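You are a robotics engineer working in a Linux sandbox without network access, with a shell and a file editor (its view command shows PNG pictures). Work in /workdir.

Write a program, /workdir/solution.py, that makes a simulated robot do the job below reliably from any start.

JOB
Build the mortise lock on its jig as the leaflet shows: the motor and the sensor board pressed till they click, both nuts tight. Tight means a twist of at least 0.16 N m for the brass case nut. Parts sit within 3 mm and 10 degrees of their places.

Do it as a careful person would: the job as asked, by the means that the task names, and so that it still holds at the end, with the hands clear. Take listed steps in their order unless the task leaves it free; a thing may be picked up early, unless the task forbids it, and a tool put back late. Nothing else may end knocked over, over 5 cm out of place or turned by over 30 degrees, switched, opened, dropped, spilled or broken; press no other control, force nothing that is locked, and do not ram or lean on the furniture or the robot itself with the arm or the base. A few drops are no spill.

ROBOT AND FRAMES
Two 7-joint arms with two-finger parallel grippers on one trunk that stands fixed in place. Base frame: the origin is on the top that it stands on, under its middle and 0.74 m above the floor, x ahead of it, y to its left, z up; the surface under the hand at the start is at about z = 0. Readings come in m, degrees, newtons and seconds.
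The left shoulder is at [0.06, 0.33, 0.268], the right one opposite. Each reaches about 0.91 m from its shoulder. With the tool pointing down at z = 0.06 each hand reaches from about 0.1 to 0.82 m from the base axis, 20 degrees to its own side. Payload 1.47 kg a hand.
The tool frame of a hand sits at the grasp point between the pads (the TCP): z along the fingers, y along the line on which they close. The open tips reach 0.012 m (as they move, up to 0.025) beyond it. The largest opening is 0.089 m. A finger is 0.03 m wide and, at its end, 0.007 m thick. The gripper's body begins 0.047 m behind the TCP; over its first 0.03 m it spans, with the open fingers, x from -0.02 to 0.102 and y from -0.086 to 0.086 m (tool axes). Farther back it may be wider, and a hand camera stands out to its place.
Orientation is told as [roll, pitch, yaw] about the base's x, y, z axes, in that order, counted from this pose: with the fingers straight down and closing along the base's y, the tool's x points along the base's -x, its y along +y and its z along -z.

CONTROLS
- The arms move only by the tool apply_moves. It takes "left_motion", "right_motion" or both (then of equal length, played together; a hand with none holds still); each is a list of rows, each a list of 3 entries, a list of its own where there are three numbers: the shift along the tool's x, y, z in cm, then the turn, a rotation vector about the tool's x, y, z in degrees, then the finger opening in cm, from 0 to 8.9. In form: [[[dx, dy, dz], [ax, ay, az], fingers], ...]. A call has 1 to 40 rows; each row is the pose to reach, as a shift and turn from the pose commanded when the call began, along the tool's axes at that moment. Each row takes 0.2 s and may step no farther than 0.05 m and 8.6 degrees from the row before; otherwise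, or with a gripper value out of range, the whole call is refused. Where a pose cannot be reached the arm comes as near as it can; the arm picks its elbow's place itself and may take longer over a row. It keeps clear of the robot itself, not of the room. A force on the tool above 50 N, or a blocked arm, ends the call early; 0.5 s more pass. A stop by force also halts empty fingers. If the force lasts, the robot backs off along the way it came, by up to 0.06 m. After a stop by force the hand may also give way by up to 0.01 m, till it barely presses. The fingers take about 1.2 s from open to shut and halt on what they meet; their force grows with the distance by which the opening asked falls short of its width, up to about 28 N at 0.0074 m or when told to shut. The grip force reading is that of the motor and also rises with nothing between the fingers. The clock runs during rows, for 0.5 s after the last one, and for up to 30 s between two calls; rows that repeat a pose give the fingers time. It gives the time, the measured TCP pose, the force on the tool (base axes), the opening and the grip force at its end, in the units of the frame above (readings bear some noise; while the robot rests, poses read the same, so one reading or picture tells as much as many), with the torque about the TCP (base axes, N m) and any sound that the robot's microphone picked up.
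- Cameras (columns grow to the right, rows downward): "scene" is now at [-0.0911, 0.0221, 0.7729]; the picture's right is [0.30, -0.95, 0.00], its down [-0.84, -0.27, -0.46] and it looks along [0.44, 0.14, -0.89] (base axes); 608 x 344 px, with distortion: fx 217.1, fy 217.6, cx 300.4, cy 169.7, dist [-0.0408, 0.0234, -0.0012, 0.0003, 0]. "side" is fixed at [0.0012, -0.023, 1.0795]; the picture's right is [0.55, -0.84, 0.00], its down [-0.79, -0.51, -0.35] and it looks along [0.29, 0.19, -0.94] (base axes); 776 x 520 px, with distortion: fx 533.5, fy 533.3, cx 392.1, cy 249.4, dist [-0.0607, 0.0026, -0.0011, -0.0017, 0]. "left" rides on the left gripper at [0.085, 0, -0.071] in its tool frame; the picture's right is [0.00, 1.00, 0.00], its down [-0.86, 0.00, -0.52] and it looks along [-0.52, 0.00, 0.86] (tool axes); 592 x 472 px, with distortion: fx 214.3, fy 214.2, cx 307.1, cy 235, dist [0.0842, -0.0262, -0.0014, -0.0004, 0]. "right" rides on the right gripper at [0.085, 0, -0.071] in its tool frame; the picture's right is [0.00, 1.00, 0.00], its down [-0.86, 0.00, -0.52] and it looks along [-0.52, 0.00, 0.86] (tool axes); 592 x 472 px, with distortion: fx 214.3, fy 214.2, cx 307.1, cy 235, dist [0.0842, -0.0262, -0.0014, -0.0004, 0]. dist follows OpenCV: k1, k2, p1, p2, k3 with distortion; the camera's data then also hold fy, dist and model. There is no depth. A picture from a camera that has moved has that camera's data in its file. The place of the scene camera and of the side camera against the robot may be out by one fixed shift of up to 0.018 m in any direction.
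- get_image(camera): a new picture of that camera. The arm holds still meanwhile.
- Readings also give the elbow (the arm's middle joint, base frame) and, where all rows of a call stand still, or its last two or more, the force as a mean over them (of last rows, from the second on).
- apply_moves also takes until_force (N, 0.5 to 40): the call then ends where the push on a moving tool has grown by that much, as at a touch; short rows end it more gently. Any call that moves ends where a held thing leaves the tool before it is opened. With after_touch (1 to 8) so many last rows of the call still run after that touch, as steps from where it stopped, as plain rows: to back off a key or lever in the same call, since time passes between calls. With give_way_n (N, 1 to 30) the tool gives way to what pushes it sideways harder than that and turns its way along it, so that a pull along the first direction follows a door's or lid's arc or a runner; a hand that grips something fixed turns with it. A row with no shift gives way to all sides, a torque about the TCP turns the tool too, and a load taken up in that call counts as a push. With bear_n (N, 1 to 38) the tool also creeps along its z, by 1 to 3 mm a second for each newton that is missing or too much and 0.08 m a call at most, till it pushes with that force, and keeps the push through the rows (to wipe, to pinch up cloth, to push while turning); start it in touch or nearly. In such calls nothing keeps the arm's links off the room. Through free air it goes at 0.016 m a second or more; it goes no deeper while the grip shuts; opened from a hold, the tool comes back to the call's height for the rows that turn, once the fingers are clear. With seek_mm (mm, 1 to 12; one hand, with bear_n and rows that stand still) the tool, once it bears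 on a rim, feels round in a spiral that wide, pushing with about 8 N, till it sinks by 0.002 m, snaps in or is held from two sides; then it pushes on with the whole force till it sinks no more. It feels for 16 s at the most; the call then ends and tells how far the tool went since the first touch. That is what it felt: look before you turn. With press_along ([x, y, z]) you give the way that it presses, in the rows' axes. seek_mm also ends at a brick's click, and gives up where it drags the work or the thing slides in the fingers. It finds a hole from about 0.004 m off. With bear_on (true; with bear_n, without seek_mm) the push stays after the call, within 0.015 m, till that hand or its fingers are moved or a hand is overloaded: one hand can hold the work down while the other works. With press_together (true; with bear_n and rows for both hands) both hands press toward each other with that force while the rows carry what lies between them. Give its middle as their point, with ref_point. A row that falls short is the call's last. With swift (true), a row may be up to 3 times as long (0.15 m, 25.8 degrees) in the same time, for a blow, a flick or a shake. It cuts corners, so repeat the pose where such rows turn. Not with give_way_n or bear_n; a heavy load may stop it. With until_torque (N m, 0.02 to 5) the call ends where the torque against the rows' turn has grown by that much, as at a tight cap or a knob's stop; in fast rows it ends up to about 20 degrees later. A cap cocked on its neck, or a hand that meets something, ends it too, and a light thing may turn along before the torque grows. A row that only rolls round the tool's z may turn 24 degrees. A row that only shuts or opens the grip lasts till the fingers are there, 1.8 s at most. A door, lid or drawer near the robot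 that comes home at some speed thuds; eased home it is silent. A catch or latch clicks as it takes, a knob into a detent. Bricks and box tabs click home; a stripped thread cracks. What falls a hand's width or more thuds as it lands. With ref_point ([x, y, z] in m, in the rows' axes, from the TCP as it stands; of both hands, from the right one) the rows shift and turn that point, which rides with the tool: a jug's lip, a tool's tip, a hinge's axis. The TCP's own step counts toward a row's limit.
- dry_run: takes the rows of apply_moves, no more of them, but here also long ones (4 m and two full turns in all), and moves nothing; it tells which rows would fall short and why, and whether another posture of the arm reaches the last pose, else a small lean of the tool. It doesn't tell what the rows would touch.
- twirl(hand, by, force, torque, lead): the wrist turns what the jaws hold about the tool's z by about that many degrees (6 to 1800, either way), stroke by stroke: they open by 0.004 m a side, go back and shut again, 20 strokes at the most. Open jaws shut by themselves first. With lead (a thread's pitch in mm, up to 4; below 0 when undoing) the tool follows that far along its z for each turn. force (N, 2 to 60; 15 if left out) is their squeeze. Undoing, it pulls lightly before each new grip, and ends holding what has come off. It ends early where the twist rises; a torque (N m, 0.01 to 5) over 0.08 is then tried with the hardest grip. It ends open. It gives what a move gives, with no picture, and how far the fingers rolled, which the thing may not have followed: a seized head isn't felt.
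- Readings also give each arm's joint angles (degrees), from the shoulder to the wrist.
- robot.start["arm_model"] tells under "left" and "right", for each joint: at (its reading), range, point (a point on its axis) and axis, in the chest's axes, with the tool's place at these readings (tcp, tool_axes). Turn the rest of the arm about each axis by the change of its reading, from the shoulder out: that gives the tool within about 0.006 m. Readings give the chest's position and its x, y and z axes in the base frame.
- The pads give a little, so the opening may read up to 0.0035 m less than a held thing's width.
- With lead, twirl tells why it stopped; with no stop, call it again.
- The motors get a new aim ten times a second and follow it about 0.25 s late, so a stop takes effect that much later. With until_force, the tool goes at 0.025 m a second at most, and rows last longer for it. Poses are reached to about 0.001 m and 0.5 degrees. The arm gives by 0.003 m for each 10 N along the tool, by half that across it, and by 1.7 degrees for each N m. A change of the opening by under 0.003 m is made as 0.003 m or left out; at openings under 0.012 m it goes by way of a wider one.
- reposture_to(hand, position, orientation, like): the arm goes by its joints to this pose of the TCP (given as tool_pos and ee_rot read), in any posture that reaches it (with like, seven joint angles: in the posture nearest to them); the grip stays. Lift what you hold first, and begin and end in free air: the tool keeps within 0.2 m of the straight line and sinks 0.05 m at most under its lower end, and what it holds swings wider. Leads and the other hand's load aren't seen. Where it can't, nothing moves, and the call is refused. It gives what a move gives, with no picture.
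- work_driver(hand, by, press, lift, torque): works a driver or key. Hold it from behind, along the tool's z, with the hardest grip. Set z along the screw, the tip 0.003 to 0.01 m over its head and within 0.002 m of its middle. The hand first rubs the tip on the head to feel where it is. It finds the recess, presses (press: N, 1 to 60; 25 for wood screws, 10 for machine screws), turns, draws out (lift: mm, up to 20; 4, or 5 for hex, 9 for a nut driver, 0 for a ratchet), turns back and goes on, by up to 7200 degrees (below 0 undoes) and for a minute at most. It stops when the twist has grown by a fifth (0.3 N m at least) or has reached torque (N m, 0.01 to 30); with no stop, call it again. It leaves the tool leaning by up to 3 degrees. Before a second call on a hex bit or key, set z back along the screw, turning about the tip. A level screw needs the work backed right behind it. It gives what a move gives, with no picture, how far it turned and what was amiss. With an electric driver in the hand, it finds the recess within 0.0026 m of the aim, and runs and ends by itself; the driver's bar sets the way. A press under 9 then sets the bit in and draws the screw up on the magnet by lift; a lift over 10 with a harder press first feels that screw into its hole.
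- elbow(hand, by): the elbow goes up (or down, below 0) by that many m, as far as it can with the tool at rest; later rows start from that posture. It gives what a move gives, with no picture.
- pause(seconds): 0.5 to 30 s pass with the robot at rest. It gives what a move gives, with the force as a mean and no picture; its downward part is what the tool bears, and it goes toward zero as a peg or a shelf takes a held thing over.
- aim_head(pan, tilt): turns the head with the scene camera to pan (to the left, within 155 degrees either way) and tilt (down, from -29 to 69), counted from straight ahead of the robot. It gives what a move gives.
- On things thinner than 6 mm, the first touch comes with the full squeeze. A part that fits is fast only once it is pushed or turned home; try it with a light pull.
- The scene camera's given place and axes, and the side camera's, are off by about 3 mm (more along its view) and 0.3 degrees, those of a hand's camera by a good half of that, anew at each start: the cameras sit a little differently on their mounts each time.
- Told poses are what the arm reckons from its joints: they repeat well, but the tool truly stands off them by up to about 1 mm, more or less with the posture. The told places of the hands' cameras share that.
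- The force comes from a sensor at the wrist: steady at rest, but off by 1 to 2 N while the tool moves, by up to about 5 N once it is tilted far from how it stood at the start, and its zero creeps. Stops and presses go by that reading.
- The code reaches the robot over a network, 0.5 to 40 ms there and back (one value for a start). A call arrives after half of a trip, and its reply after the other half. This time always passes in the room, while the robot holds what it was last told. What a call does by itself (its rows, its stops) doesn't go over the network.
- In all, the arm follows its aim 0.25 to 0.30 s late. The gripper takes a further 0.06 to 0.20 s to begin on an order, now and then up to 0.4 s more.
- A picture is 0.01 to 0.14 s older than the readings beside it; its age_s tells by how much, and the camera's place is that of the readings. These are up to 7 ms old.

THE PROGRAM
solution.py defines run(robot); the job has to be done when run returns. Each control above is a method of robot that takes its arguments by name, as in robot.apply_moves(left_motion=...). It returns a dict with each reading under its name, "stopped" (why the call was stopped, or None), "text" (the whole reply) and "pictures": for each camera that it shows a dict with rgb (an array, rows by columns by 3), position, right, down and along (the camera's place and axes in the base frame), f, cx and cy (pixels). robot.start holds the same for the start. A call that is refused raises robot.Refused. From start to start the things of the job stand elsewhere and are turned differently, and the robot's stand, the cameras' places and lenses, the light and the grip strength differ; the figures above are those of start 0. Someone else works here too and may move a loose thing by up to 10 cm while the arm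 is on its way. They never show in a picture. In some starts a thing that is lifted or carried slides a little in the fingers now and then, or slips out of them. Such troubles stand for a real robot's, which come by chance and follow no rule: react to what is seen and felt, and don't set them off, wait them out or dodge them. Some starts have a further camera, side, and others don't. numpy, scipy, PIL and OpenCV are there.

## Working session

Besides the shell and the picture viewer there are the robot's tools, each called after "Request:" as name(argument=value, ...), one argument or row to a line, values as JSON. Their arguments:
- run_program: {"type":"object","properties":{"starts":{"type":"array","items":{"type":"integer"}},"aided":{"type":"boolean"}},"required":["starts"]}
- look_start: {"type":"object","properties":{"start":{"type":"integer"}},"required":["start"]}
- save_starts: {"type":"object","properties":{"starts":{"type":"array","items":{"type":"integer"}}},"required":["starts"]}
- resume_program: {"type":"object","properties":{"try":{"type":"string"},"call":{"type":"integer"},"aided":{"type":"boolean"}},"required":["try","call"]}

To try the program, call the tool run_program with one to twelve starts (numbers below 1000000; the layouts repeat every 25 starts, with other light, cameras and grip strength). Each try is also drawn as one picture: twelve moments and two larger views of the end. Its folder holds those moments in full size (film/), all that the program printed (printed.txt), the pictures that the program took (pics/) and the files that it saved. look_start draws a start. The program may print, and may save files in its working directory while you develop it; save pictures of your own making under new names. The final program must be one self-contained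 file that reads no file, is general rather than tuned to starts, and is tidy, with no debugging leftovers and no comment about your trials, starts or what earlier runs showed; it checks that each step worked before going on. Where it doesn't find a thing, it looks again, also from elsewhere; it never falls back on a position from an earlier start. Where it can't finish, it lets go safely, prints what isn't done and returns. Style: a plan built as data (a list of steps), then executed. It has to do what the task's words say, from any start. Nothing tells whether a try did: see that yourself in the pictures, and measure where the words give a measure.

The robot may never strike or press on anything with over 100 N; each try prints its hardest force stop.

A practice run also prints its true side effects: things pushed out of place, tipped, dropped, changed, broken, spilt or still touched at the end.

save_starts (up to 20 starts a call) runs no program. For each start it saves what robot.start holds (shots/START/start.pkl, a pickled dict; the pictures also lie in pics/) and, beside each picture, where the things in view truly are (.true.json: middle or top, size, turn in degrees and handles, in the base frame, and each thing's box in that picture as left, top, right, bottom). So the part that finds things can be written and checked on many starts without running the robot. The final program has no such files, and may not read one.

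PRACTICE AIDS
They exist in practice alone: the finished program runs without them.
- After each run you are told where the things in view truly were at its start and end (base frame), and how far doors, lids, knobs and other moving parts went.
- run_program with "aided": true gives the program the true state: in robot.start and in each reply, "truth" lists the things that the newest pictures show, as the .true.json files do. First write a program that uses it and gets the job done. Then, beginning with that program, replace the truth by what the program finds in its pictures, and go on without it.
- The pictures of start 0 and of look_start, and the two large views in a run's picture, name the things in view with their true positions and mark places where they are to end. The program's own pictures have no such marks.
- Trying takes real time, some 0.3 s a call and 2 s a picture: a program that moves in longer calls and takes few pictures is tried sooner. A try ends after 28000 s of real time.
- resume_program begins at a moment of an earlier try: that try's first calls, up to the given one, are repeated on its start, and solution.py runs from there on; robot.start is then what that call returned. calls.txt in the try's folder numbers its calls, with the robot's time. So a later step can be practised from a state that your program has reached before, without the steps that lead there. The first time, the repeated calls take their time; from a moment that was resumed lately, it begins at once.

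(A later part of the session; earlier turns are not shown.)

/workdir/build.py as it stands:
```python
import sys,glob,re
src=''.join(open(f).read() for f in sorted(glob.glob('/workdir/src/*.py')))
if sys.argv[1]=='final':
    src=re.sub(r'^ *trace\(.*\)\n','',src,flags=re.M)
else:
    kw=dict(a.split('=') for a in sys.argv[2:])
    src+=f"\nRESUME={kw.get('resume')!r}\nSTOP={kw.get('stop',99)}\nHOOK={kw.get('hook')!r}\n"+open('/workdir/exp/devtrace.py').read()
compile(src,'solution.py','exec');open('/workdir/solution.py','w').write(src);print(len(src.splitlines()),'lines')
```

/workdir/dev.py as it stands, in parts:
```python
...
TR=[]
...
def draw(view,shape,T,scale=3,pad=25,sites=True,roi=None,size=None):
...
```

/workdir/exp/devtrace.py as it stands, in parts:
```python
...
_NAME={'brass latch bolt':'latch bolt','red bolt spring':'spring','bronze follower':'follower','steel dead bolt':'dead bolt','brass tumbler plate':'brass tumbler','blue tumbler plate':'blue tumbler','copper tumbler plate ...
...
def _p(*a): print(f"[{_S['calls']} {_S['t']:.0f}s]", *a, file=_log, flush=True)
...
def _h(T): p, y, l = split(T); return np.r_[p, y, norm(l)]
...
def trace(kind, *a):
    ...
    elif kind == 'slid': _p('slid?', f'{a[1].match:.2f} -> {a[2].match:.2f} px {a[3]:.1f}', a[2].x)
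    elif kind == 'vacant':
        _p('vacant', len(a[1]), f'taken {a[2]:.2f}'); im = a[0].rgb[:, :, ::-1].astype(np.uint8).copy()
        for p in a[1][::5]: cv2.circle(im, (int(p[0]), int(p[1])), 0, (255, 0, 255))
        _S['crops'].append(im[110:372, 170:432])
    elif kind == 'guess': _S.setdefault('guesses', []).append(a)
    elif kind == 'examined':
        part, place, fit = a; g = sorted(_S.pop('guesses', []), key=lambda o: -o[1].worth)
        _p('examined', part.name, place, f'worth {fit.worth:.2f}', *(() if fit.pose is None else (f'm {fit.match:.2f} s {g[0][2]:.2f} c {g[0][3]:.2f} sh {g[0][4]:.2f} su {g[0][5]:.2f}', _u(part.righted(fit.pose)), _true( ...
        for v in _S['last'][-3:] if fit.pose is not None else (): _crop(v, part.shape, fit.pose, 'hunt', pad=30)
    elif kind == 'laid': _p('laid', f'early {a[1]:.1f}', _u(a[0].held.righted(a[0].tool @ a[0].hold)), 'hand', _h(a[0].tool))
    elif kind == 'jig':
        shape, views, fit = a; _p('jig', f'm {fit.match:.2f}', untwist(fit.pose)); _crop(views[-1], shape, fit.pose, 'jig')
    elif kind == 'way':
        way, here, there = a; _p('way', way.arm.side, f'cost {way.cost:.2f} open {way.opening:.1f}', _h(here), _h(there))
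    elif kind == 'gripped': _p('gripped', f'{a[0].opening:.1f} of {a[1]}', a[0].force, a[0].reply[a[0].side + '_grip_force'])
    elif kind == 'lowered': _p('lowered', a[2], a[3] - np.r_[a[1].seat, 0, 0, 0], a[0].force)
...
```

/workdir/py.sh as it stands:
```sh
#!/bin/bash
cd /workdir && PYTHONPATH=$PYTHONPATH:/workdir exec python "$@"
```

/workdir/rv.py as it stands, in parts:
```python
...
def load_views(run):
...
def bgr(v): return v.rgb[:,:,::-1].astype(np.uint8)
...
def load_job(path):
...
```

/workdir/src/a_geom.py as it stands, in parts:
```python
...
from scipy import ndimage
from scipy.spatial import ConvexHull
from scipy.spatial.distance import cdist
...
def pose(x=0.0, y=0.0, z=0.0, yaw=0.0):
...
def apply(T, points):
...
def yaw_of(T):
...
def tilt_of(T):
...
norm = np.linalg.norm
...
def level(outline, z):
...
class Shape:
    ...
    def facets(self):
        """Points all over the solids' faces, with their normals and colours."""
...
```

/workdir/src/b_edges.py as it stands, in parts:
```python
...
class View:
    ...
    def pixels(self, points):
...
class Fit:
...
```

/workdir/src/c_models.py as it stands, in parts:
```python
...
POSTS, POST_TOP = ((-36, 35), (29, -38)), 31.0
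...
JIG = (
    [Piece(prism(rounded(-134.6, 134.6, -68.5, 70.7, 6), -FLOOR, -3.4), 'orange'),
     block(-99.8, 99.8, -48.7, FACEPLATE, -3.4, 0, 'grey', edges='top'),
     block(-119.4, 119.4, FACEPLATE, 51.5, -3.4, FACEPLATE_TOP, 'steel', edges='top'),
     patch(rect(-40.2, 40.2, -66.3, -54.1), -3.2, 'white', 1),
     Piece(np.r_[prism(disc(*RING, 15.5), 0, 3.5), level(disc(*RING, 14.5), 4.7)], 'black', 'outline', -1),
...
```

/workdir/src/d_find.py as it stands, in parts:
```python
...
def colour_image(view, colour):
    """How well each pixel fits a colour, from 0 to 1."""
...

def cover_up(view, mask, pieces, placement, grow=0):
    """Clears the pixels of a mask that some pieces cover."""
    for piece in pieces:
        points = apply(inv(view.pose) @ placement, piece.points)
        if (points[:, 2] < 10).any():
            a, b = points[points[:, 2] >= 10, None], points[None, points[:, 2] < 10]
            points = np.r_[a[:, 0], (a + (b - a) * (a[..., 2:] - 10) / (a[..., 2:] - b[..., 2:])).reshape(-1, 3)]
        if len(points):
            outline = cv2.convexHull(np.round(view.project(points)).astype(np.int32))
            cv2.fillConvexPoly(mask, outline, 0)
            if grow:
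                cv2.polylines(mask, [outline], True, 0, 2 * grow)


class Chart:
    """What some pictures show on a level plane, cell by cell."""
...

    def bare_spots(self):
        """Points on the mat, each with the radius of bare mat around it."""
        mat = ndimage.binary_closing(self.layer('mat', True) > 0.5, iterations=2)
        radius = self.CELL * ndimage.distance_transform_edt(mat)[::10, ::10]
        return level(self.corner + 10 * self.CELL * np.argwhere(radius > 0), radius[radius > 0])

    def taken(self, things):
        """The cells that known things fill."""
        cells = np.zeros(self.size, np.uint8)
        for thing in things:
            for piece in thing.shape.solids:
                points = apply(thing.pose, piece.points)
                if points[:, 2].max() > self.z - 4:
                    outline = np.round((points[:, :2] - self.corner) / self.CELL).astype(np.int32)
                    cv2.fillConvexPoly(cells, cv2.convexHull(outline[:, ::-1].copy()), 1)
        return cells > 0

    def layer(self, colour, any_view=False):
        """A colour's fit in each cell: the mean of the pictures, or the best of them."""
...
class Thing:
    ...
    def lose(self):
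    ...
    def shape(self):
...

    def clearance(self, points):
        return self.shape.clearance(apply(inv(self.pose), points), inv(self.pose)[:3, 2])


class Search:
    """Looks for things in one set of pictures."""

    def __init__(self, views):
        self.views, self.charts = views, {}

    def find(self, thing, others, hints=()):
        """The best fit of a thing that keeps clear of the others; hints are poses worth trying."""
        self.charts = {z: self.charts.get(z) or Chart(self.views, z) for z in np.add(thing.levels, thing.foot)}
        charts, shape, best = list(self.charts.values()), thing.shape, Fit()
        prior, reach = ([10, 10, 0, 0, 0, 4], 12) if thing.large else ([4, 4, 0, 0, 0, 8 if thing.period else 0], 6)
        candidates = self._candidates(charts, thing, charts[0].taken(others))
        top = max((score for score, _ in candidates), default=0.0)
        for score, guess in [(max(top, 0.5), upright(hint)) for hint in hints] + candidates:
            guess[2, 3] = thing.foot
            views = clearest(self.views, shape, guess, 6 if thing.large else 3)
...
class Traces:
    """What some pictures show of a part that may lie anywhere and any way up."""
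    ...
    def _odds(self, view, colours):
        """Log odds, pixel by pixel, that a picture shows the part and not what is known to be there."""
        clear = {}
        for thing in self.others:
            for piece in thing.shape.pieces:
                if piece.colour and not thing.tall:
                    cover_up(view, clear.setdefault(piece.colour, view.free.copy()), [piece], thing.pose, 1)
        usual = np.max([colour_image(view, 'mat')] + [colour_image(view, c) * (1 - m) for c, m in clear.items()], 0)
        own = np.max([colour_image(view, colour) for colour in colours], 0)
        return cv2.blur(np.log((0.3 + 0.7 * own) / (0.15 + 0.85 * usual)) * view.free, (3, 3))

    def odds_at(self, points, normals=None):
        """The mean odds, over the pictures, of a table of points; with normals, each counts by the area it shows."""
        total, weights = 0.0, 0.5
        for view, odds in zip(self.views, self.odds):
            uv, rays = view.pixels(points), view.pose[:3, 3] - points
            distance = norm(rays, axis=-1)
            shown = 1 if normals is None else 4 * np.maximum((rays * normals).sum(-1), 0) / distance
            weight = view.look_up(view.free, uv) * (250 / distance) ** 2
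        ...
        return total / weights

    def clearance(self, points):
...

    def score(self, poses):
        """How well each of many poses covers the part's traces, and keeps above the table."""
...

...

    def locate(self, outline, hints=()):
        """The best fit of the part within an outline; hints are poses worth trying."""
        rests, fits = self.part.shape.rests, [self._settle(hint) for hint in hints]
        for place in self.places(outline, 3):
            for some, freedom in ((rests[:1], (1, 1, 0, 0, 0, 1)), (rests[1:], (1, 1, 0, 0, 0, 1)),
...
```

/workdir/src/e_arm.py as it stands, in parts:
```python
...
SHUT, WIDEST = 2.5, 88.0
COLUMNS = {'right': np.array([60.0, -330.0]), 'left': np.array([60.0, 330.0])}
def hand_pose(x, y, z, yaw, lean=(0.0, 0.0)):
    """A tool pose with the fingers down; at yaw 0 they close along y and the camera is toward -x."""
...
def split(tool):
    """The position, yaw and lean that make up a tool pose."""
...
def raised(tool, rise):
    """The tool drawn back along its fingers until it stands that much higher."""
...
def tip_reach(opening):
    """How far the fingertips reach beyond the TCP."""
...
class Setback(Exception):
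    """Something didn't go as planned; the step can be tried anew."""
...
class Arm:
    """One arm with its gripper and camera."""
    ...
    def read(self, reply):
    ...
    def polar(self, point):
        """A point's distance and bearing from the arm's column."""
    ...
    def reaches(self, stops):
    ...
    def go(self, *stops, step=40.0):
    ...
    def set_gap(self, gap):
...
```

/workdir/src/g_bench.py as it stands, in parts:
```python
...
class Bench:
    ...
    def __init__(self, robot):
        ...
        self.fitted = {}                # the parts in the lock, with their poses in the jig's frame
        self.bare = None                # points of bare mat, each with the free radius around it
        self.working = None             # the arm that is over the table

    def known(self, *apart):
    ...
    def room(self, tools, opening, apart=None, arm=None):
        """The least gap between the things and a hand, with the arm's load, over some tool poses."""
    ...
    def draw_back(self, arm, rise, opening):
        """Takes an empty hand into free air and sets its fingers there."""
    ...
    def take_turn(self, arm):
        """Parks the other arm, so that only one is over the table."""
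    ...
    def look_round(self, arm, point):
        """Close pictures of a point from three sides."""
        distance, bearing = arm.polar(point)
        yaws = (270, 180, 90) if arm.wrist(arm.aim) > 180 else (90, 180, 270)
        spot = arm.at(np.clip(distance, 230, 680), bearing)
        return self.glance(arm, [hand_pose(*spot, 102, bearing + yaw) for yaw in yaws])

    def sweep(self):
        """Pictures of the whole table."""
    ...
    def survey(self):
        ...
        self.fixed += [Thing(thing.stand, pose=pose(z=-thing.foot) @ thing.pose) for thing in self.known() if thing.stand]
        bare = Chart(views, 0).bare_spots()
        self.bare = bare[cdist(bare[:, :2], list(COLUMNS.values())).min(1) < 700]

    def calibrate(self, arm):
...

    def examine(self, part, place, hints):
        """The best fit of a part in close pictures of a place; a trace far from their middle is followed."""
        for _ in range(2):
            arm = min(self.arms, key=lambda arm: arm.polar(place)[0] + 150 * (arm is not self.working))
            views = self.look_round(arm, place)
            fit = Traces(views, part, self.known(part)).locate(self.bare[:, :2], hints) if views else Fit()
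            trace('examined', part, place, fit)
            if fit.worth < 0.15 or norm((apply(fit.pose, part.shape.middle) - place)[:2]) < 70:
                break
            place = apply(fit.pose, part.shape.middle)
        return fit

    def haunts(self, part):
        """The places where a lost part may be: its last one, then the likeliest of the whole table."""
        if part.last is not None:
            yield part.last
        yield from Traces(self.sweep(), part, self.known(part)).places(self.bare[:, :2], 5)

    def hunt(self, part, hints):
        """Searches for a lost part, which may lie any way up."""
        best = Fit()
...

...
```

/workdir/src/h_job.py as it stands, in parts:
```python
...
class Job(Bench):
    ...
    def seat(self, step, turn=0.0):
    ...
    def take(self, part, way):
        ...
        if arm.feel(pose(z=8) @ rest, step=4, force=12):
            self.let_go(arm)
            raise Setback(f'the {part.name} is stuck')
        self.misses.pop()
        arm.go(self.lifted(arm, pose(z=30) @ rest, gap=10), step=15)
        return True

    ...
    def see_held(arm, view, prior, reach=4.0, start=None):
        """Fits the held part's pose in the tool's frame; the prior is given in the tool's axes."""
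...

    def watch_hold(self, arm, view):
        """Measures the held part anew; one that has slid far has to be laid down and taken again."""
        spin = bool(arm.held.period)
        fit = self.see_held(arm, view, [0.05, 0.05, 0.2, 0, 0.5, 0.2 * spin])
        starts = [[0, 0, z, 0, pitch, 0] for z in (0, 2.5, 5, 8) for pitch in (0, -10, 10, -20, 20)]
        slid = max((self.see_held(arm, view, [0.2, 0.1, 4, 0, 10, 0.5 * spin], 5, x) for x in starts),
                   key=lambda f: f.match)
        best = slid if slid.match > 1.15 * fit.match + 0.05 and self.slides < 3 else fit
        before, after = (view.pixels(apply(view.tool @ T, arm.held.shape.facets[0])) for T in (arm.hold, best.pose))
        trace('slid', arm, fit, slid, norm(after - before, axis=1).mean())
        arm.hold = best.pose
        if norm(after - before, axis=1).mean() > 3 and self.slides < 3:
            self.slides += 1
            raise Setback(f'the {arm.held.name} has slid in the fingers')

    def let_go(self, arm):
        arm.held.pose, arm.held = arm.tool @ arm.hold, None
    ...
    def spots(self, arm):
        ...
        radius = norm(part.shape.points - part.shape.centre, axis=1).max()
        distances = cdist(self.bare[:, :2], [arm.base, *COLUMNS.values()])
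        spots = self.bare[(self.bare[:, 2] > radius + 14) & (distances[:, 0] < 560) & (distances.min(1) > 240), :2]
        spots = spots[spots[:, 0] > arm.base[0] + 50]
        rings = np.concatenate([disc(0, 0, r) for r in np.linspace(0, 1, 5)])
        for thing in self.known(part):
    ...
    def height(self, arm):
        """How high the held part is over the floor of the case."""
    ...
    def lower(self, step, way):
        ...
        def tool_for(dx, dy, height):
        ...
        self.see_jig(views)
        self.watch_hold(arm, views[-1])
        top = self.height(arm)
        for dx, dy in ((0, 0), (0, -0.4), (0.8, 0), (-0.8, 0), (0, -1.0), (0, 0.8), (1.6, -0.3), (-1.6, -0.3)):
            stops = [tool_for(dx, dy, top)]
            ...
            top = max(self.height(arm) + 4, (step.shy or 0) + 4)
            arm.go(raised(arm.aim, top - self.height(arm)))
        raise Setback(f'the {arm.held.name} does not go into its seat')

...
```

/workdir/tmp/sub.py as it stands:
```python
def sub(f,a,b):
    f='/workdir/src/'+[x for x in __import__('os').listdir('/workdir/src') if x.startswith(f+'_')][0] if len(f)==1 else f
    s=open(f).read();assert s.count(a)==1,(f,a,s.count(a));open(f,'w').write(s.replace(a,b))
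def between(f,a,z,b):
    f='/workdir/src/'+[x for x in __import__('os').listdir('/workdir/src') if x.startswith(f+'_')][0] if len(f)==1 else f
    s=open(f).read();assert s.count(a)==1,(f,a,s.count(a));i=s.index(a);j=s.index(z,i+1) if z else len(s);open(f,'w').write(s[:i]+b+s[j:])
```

```bash
cd /workdir && cat > tmp/v1.py <<'E'
from rv import *
V=load_views('022_start1')
cv2.imwrite('tmp/o.jpg',np.hstack([bgr(V[i]) for i in (53,54,55)]))
print([ (t['name'],t['centre'],t['tilt'],t['yaw']) for t in V[55].m['truth'] if 'dead' in t['name']])
E
./py.sh tmp/v1.py; cat dev.py; ls tmp | head -80
```

```text
[('steel dead bolt', [0.298, 0.102, 0.024], 160, 82.0)]
import glob,pickle
for f in sorted(glob.glob('/workdir/src/*.py')): exec(compile(open(f).read(),f,'exec'))
from mont import mont
JIG=SHAPES['jig']
TR=[]
def trace(*a): TR.append(a)
np.set_printoptions(precision=2,suppress=True,linewidth=200)
def draw(view,shape,T,scale=3,pad=25,sites=True,roi=None,size=None):
    C=inv(view.pose)@T
    s=Sites(view,shape,C,2.0,spacing=3.0)
    uv=view.project(apply(C,shape.points))
    x0,y0=np.maximum(uv.min(0)-pad,0).astype(int);x1,y1=np.minimum(uv.max(0)+pad,[view.width,view.height]).astype(int)
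    if roi: x0,y0,x1,y1=roi
    if size: scale=size/max(x1-x0,y1-y0,1)
    if x1-x0<2 or y1-y0<2: return np.zeros((10,10,3),np.uint8)
    im=cv2.resize(view.rgb[y0:y1,x0:x1,::-1].astype(np.uint8),None,fx=scale,fy=scale,interpolation=cv2.INTER_CUBIC)
    if sites:
        for p in s.uv:
            q=(p-[x0,y0]+0.5)*scale-0.5
            cv2.circle(im,(int(q[0]*16),int(q[1]*16)),16,(255,0,255),-1,cv2.LINE_AA,4)
    return im
def static_mask(rgbs):
    sd=np.std(np.array(rgbs,np.float32),0).mean(2); mean=np.mean(rgbs,(0,3))
    m=(np.max(rgbs,(0,3))<95); m[405:]=1
    m=cv2.dilate(cv2.morphologyEx(m.astype(np.uint8),cv2.MORPH_CLOSE,np.ones((25,25))),np.ones((9,9)))
    return (1-m).astype(np.uint8)
def model_fit(build,params,views,T0,poseprior,fixed=(),sig=1.5,iters=(5,3,2,2,2),perview=(0.15,0.05),verbose=True):
    """joint fit of model parameters, object pose and small per-view corrections"""
    names=[k for k in params if k not in fixed];P=dict(params);T=T0.copy();nv=len(views);D=np.zeros((nv,6));Tt=np.zeros(6)
    for width in iters:
        shape=Shape(build(P));n=len(names)+6+6*nv
        dV=[(np.concatenate([p.points for p in build({**P,k:P[k]+0.02})])-shape.points) for k in names]
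        Js=[];S=[]
        for vi,v in enumerate(views):
            C=twist(D[vi])@inv(v.pose)@T
            s=Sites(v,shape,C,width);S.append(s);J=np.zeros((len(s.t),n))
            for k,dv in enumerate(dV):
                dp=dv[shape.i[s.edge]]*(1-s.t[:,None])+dv[shape.j[s.edge]]*s.t[:,None]
                if np.any(dp): J[:,k]=((v.project(apply(C,s.points+dp))-s.uv)*s.normal).sum(1)/0.02
            for k,d in enumerate(0.02*np.eye(6)):
                J[:,len(names)+k]=s.shift(C@twist(d))/0.02
                J[:,len(names)+6+6*vi+k]=s.shift(twist(d)@C)/0.02
            Js.append(J)
        J=np.concatenate(Js);off=np.concatenate([s.offset for s in S]);st=np.concatenate([s.strength for s in S]);ln=np.concatenate([s.length for s in S])
        prior=np.r_[[sig]*len(names),np.maximum(poseprior,1e-3),([perview[0]]*3+[perview[1]]*3)*nv]
        cur=np.r_[[P[k]-params[k] for k in names],Tt,D.ravel()];x=np.zeros(n)
        for sigma in np.geomspace(width/2,0.55,8):
            miss=off-(J@x)[:,None];like=st*np.exp(-0.5*(miss/sigma)**2);share=like/(like.sum(1,keepdims=True)+0.25);w=ln/5/sigma**2
            H=(J.T*w*share.sum(1))@J+np.diag(prior**-2.)
            x=x+np.linalg.solve(H,J.T@(w*(share*miss).sum(1))-(x+cur)/prior**2)
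        for k,nm in enumerate(names):P[nm]+=x[k]
        T=T@twist(x[len(names):len(names)+6]);Tt+=x[len(names):len(names)+6];D+=x[len(names)+6:].reshape(nv,6)
    sd=np.sqrt(np.diag(np.linalg.inv(H)))
    match=(st*np.exp(-0.5*(miss/0.7)**2)).max(1)@ln/ln.sum()
    if verbose:
        print('match',round(match,3),'pose',untwist(T))
        print(', '.join(f'{k}={P[k]:.2f}'+(f'(±{sd[i]:.1f})' if sd[i]>0.12 else '') for i,k in enumerate(names)))
    return P,T,D
a.jpg
boardpose.pkl
col.pkl
collect.py
g1.png
g2.png
he0.pkl
inst_018_start3.pkl
inst_018_start7.pkl
jig.pkl
jig2.pkl
leaf.png
m.png
m1.py
m2.png
m3.png
mask.npy
mask.png
multi.py
o.jpg
o1.txt
o2.txt
ped.py
scan.py
show2.py
show4.py
show5.py
src_018
src_mid
sub.py
surv1.pkl
surv7.pkl
surv8.pkl
surv9.pkl
t1.py
v.jpg
v1.py
v3.py
v4.py
v5.py
val1.py
val2.py
val2_018_start3.pkl
val2_018_start7.pkl
val3.py
val4.py
val4_018_start3.pkl
val5.py
val5_018_start3.pkl
val5_018_start7.pkl
val6.py
zreg.py
```

View /workdir/tmp/o.jpg

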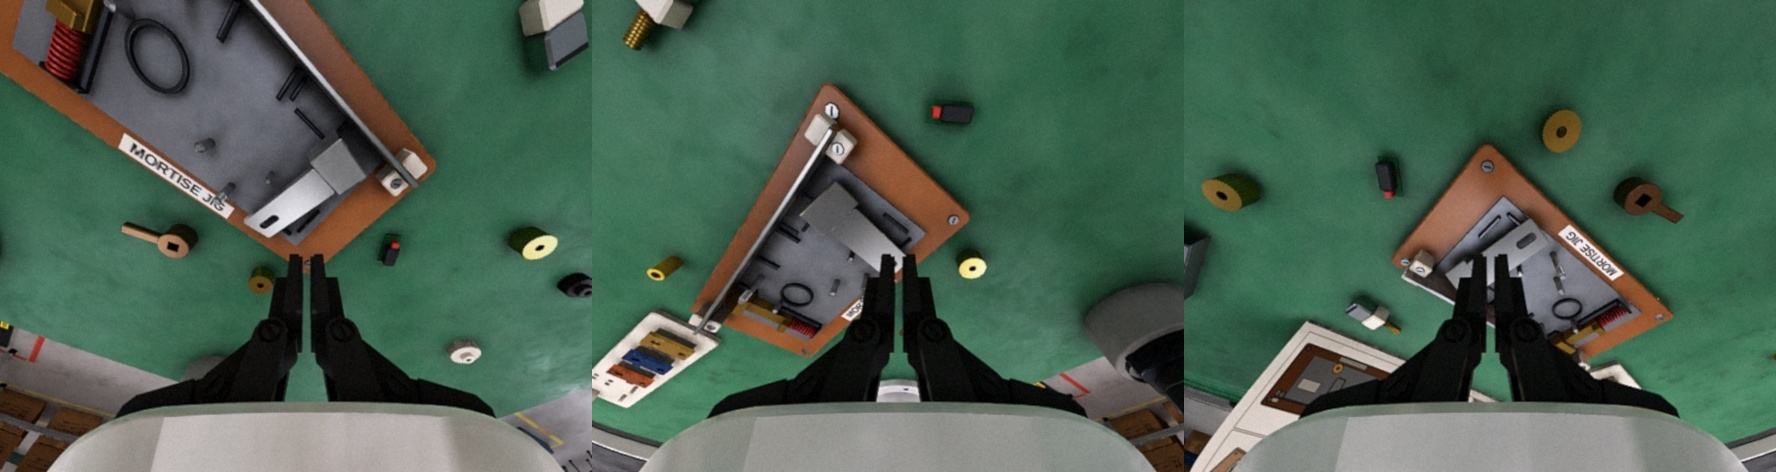

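```bash
cd /workdir && cat > tmp/v1.py <<'E'
from rv import *
V=load_views('022_start1')
job,step=load_job(sorted(glob.glob('runs/022_start1/state_*'))[6]);print(step.part)
rows=[]
for i in (53,54,55):
    v=V[i];colour_image(v,'mat');M=np.array([cv2.GaussianBlur(m.astype(np.float32),(0,0),1) for m in v.colours['measures']])
    mask=v.free.copy();cover_up(v,mask,[JIG.pieces[1]],job.jig.pose,0);mask=(mask==0)&(v.free>0)
    med=np.median(M[:,mask],1);print(med,np.median(np.abs(M[:,mask]-med[:,None]),1))
    ims=[bgr(v)]+[cv2.applyColorMap(np.clip(128+128*(m-c)/s,0,255).astype(np.uint8),cv2.COLORMAP_JET) for m,c,s in zip(M,med,(0.12,0.12,0.8))]
    rows.append(np.hstack([im[0:360,50:500] for im in ims]))
cv2.imwrite('tmp/o.jpg',np.vstack(rows))
E
./py.sh tmp/v1.py
```

```text
dead bolt
[ 0.54  0.33 -0.16] [0.01 0.01 0.2 ]
[ 0.54  0.3  -0.15] [0.01 0.03 0.26]
[0.59 0.34 0.1 ] [0.01 0.02 0.19]
```

View /workdir/tmp/o.jpg

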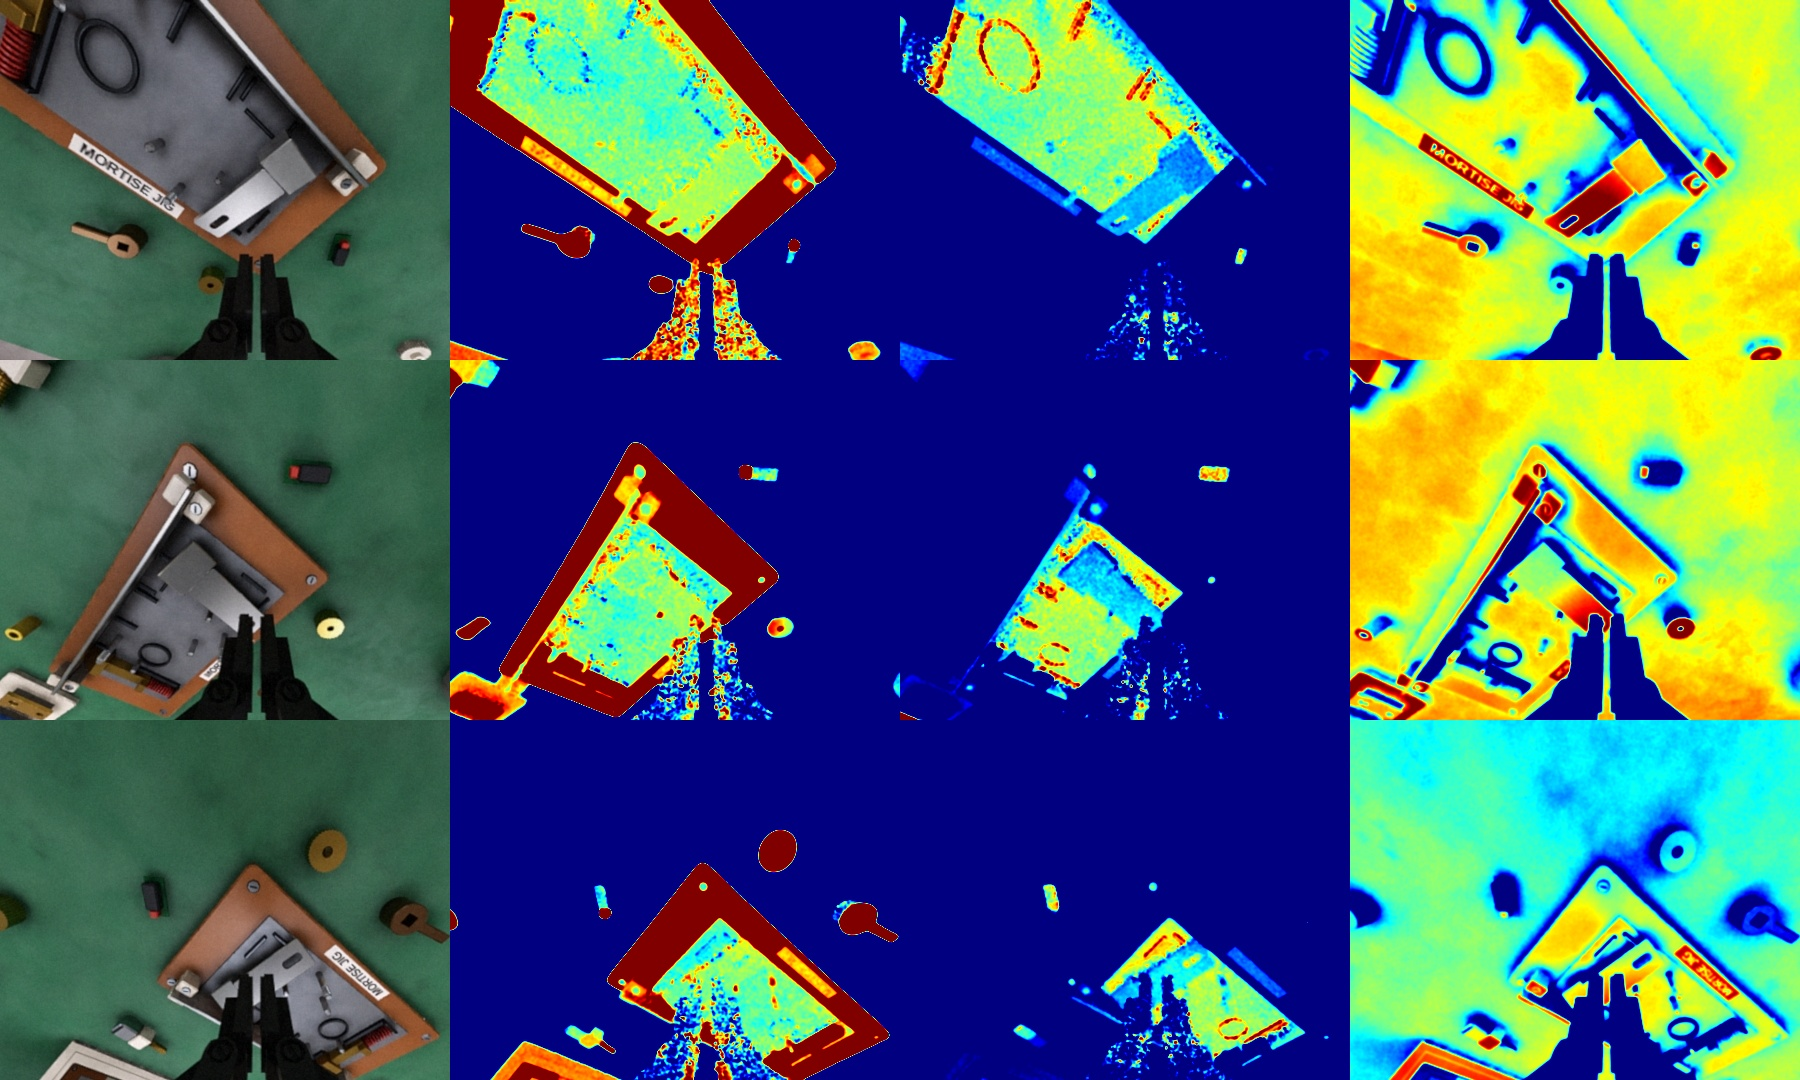

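```bash
cd /workdir && cp -r src tmp/src_022 && cat > tmp/e.py <<'E'
exec(open('/workdir/tmp/sub.py').read())
between('d','def cover_up(view','def cover_up(view, mask, pieces, placement, grow=0):' if False else '    """Clears the pixels','''def same_hue(view, area):
    """How well each pixel's hue agrees with the commonest one in an area, from 0 to 1."""
    miss = 0.0
    for ratio in view.colours['measures'][:2]:
        ratio = cv2.GaussianBlur(ratio.astype(np.float32), (0, 0), 1)
        counts, bounds = np.histogram(ratio[area], np.arange(-1.5, 2, 0.005))
        miss += ((ratio - bounds[ndimage.gaussian_filter1d(1.0 * counts, 2).argmax()]) / 0.045) ** 4
    return np.exp(-miss)


def cover_up(view, mask, pieces, placement, grow=0):
''')
sub('d','''        usual = np.max([colour_image(view, 'mat')] + [colour_image(view, c) * (1 - m) for c, m in clear.items()], 0)
        own =''','''        usual = {colour: colour_image(view, colour) * (1 - mask) for colour, mask in clear.items()}
        if 'grey' in usual:
            usual['grey'] *= same_hue(view, usual['grey'] * view.free > 0.5)
        usual = np.max([colour_image(view, 'mat'), *usual.values()], 0)
        own =''')
between('d','    def clearance(self, points):\n        return np.min([thing','    def score(self','''    def clearance(self, points):
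        return np.min([thing.clearance(points) for thing in self.others if not thing.tall], 0)

    def places(self, spots, count):
        """The likeliest places around some spots on the table."""
        x, y = (np.arange(a - 30, b + 30, 4.0) for a, b in zip(spots.min(0), spots.max(0)))
        grid = np.stack(np.meshgrid(x, y, np.arange(4.0, 56, 6), indexing='ij'), -1)
        inside = KDTree(spots).query(grid[:, :, 0, :2])[0] < 30
        odds = self.odds_at(grid.reshape(len(x), -1, 3)).reshape(grid.shape[:3]) * inside[..., None]
        size = np.sort(self.part.shape.high - self.part.shape.low)[1]
        gaps = self.clearance(grid[odds > 0])
        odds[odds > 0] *= (gaps > -3) & (np.minimum(gaps, grid[odds > 0, 2]) < 12 + size / 2)
        odds, places = ndimage.gaussian_filter(odds, (size / 16, size / 16, 0.5)), []
        while len(places) < count and odds.max() > 0.15:
            places.append(grid[np.unravel_index(odds.argmax(), odds.shape)])
            odds[norm(grid[:, :, 0, :2] - places[-1][:2], axis=2) < 12 + size] = 0
        return places

''')
sub('d','total, weights = 0.0, 0.5','total, weights = np.zeros(points.shape[:-1]), 0.5')
sub('d','''    def locate(self, outline, hints=()):
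        """The best fit of the part within an outline; hints are poses worth trying."""''','''    def locate(self, spots, hints=()):
        """The best fit of the part around some spots; hints are poses worth trying."""''')
sub('d','self.places(outline, 3)','self.places(spots, 3)')
sub('a','import ConvexHull','import ConvexHull, KDTree')
between('d','    def bare_spots(self):','    def taken(','''    def spots(self):
        """Points all over the mat, each with the radius of bare mat around it."""
        mat = ndimage.binary_closing(self.layer('mat', True) > 0.5, iterations=2)
        radius, table = self.CELL * ndimage.distance_transform_edt(mat)[::10, ::10], self.table[::10, ::10]
        return level(self.corner + 10 * self.CELL * np.argwhere(table), radius[table])

''')
sub('g','''        bare = Chart(views, 0).bare_spots()
        self.bare = bare[cdist(bare[:, :2], list(COLUMNS.values())).min(1) < 700]
''','''        spots = Chart(views, 0).spots()
        reach = cdist(spots[:, :2], list(COLUMNS.values())).min(1)
        free = np.min([t.clearance(level(spots[:, :2], 1.0)) for t in self.known() if t.tall], 0) > 20
        self.table = spots[free & (reach > 150) & (reach < 760) & (spots[:, 0] > 110)]
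''')
sub('g',"self.bare = None                # points of bare mat, each with the free radius around it","self.table = None               # points within reach, each with the radius of bare mat around it")
between('g','    def examine(self','    def hunt(self','''    def examine(self, part, place, hints):
        """The best fit of a part in close pictures of a place; a trace far from their middle is followed."""
        for _ in range(2):
            arm = min(self.arms, key=lambda arm: arm.polar(place)[0] + 150 * (arm is not self.working))
            views = self.look_round(arm, place)
            spots = np.r_[[place[:2]], self.table[norm(self.table[:, :2] - place[:2], axis=1) < 140, :2]]
            fit = Traces(views, part, self.known(part)).locate(spots, hints) if views else Fit()
            trace('examined', part, place, fit)
            if fit.worth < 0.15 or norm((apply(fit.pose, part.shape.middle) - place)[:2]) < 70:
                break
            place = apply(fit.pose, part.shape.middle)
        return fit

    def haunts(self, part):
        """The places where a lost part may be: its last one, then the likeliest of the whole table."""
        if part.last is not None:
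            yield part.last
        yield from Traces(self.sweep(), part, self.known(part)).places(self.table[:, :2], 5)

''')
sub('g','''        """Close pictures of a point from three sides."""
''','''        """Close pictures of a point from three sides."""
        self.take_turn(arm)
        self.draw_back(arm, 0, WIDEST)
''')
sub('h','''        distances = cdist(self.bare[:, :2], [arm.base, *COLUMNS.values()])
        spots = self.bare[(self.bare[:, 2] > radius + 14) & (distances[:, 0] < 560) & (distances.min(1) > 240), :2]
        spots = spots[spots[:, 0] > arm.base[0] + 50]
''','''        distances = cdist(self.table[:, :2], [arm.base, *COLUMNS.values()])
        spots = self.table[(self.table[:, 2] > radius + 14) & (distances[:, 0] < 560) & (distances.min(1) > 240), :2]
''')
E
python tmp/e.py; sed -n '/def same_hue/,/for piece in pieces/p' src/d_find.py
cat > tmp/v1.py <<'E'
from rv import *
import time
V=load_views('022_start1')
job,step=load_job(sorted(glob.glob('runs/022_start1/state_*'))[6]);print(step.part)
part=next(t for t in job.things if t.name=='dead bolt');part.lose()
g=np.stack(np.meshgrid(np.arange(120,800,20.),np.arange(-500,800,20.)),-1).reshape(-1,2);spots=g[norm(g-[279,78],axis=1)<140]
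t=time.time();T=Traces(V[53:56],part,job.known(part));print(T.places(spots,3));fit=T.locate(spots);print(time.time()-t,fit.worth,fit.match,apply(fit.pose,part.shape.middle),tilt_of(fit.pose),yaw_of(fit.pose))
g=sorted([a for a in TR if a[0]=='guess'],key=lambda a:-a[2].worth);print([round(a[2].worth,2) for a in g[:20]])
cv2.imwrite('tmp/o.jpg',np.vstack([np.hstack([cv2.applyColorMap(np.clip(128+64*o,0,255).astype(np.uint8),cv2.COLORMAP_JET) for o in T.odds]),np.hstack([cv2.resize(draw(v,part.shape,fit.pose,size=400),(592,400)) for v in T.views])]))
E
./py.sh tmp/v1.py
```

```text
def same_hue(view, area):
    """How well each pixel's hue agrees with the commonest one in an area, from 0 to 1."""
    miss = 0.0
    for ratio in view.colours['measures'][:2]:
        ratio = cv2.GaussianBlur(ratio.astype(np.float32), (0, 0), 1)
        counts, bounds = np.histogram(ratio[area], np.arange(-1.5, 2, 0.005))
        miss += ((ratio - bounds[ndimage.gaussian_filter1d(1.0 * counts, 2).argmax()]) / 0.045) ** 4
    return np.exp(-miss)


def cover_up(view, mask, pieces, placement, grow=0):
    """Clears the pixels of a mask that some pieces cover."""
    for piece in pieces:
dead bolt
[array([330.,  90.,  22.]), array([282.,  98.,  22.]), array([262., 170.,  34.])]
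9.187013387680054 0.34208129188765474 0.5224283635760583 [296.61 101.69  24.8 ] 159.88818698880925 82.18376865349319
[np.float64(0.34), np.float64(0.32), np.float64(0.32), np.float64(0.32), np.float64(0.32), np.float64(0.32), np.float64(0.32), np.float64(0.32), np.float64(0.32), np.float64(0.29), np.float64(0.29), np.float64(0.29), np.float64(0.28), np.float64(0.27), np.float64(0.25), np.float64(0.25), np.float64(0.24), np.float64(0.24), np.float64(0.2), np.float64(0.2)]
```

View /workdir/tmp/o.jpg

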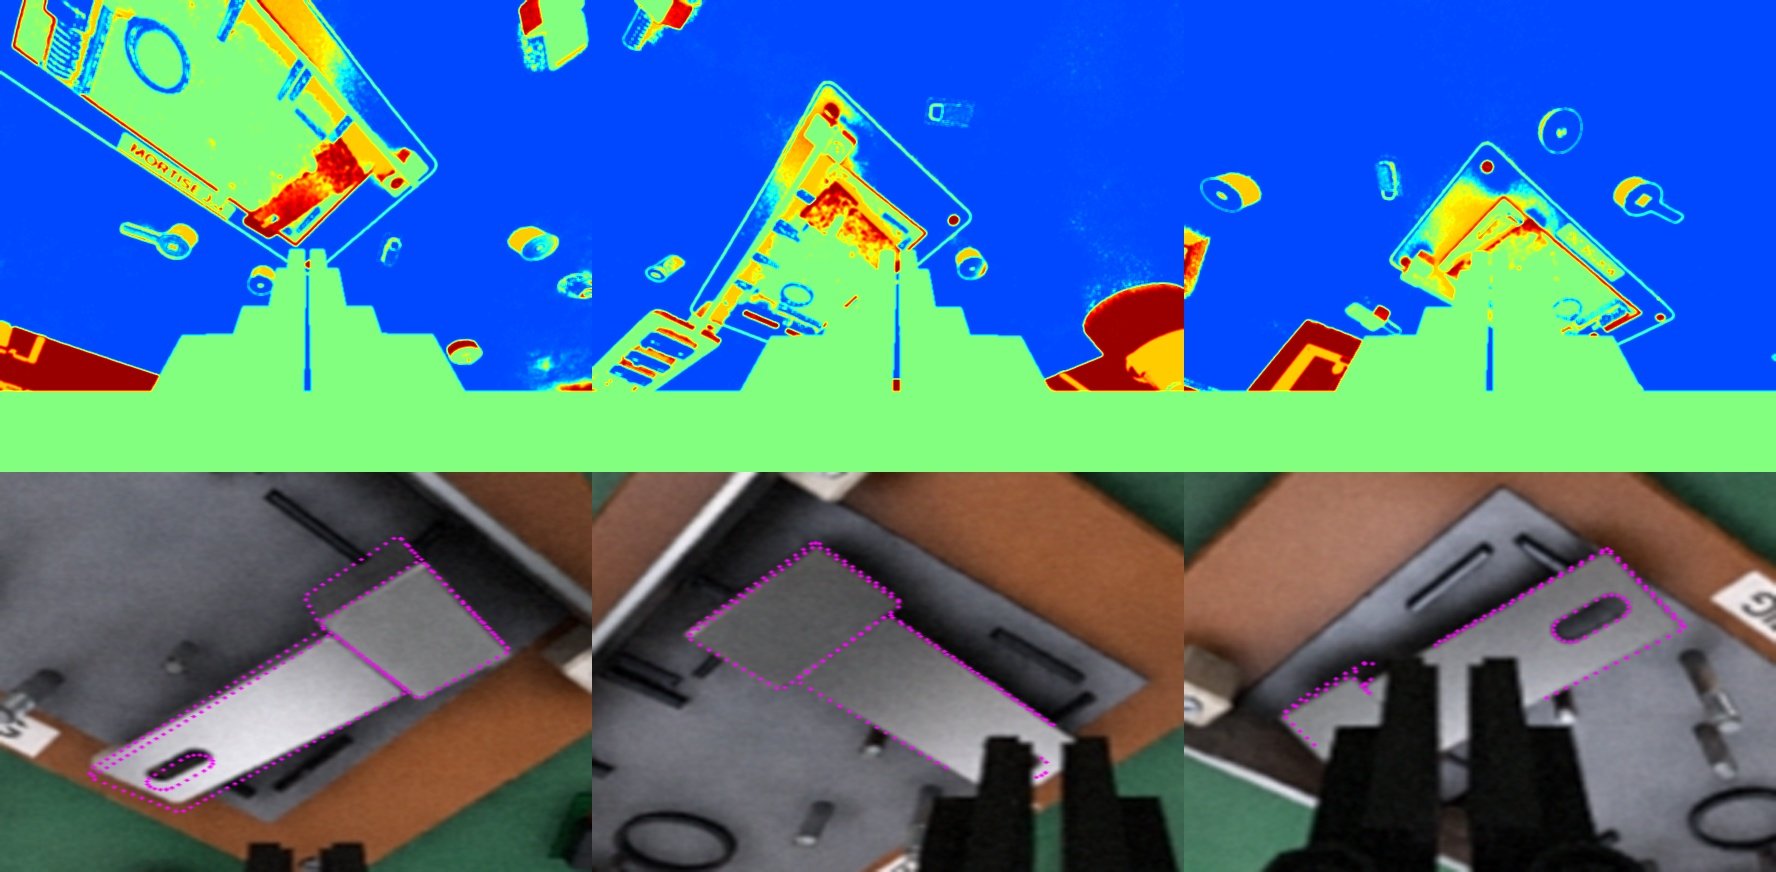

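```bash
cd /workdir && cat > tmp/e.py <<'E'
exec(open('/workdir/tmp/sub.py').read())
between('h','    def watch_hold(self','    def let_go(','''    def watch_hold(self, arm, view):
        """Measures the held part anew, and tells by how many pixels it has slid."""
        spin = bool(arm.held.period)
        fit = self.see_held(arm, view, [0.05, 0.05, 0.2, 0, 0.5, 0.2 * spin])
        starts = [[0, 0, z, 0, pitch, 0] for z in (0, 2.5, 5, 8) for pitch in (0, -10, 10, -20, 20)]
        slid = max((self.see_held(arm, view, [0.2, 0.1, 4, 0, 10, 0.5 * spin], 5, x) for x in starts),
                   key=lambda f: f.match)
        best = slid if slid.match > 1.15 * fit.match + 0.05 and self.slides < 3 else fit
        before, after = (view.pixels(apply(view.tool @ T, arm.held.shape.facets[0])) for T in (arm.hold, best.pose))
        trace('slid', arm, fit, slid, norm(after - before, axis=1).mean())
        arm.hold = best.pose
        return norm(after - before, axis=1).mean()

''')
sub('h','''        self.watch_hold(arm, views[-1])
        top = self.height(arm)
''','''        if self.watch_hold(arm, views[-1]) > 3:
            self.slides += 1
            tool = tool_for(0, 0, low)
            if (step.finish == 'screw' or norm(split(tool)[2]) > 15 or self.room([tool], arm.width + 4, arm.held) < 0.2
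                    or not arm.reaches([pose(z=30) @ tool, tool])):
                raise Setback(f'the {arm.held.name} has slid too far in the fingers')
        top = max(self.height(arm), POST_TOP + 2)
''')
sub('h','''        self.let_go(arm)
        over = arm.aim
        arm.set_gap(0)
        top = raised(over, self.seat(step)[2, 3] + part.shape.high[2] + tip_reach(0) - over[2, 3])
''','''        (x, y, _), yaw, _ = split(arm.aim)
        top = hand_pose(x, y, self.seat(step)[2, 3] + part.shape.high[2] + tip_reach(0), yaw)
        self.let_go(arm)
        over = arm.aim
        arm.set_gap(0)
''')
sub('h',"            arm.go(raised(arm.aim, top - self.height(arm)))\n","            arm.go(pose(z=top - self.height(arm)) @ arm.aim)\n")
E
python tmp/e.py
cat > exp/drops.py <<'E'
# development only: lets go of carried parts at random, to exercise the recovery
_rng = None; _play = Arm.play; _RATE = 1.0
def _dropping(self, poses, **guard):
    global _rng
    if _rng is None: _rng = np.random.default_rng(int(abs(self.robot.start['left_tool_pos'][0]) * 1e5) + int(_time.time()) % 1000)
    n = len(poses); z = poses[-1][2, 3] - self.aim[2, 3]
    p = 0 if not self.held else (0.05 if z < -8 and n > 12 else 0) if guard else 0.2 if n > 6 else 0.07
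    if self.held and _S.get('dropped', {}).get(_S['step'], 0) < 2 and _rng.random() < p * _RATE:
        _S.setdefault('dropped', {})[_S['step']] = _S.get('dropped', {}).get(_S['step'], 0) + 1
        k = int(_rng.integers(max(n // 4, 1) if guard else min(n, 38))); batch = (poses + poses[-1:])[:k + 2]
        rows = self.rows(batch)
        for r in rows[f'{self.side}_motion'][k:]: r[2] = (self.width + 8) / 10
        self.read(self.robot.apply_moves(**rows)); self.aim = batch[-1]
        self.read(self.robot.apply_moves(**self.rows([self.aim])))
        _p('DROP', self.held.name, f'row {k}/{n}', guard or '', _h(self.tool), f'w {self.opening:.1f}')
        raise Setback(f'the {self.held.name} slipped in the fingers')
    return _play(self, poses, **guard)
Arm.play = _dropping
E
python - <<'E'
exec(open('/workdir/tmp/sub.py').read())
sub('/workdir/exp/devtrace.py',"'next', [round","'TRUE', [(1000 * np.array(t['centre']), t['tilt']) for t in _S['truth'] if _NAME.get(t['name']) == part.name], 'next', [round")
E
python build.py dev hook=/workdir/exp/drops.py
```

```text
1985 lines
```

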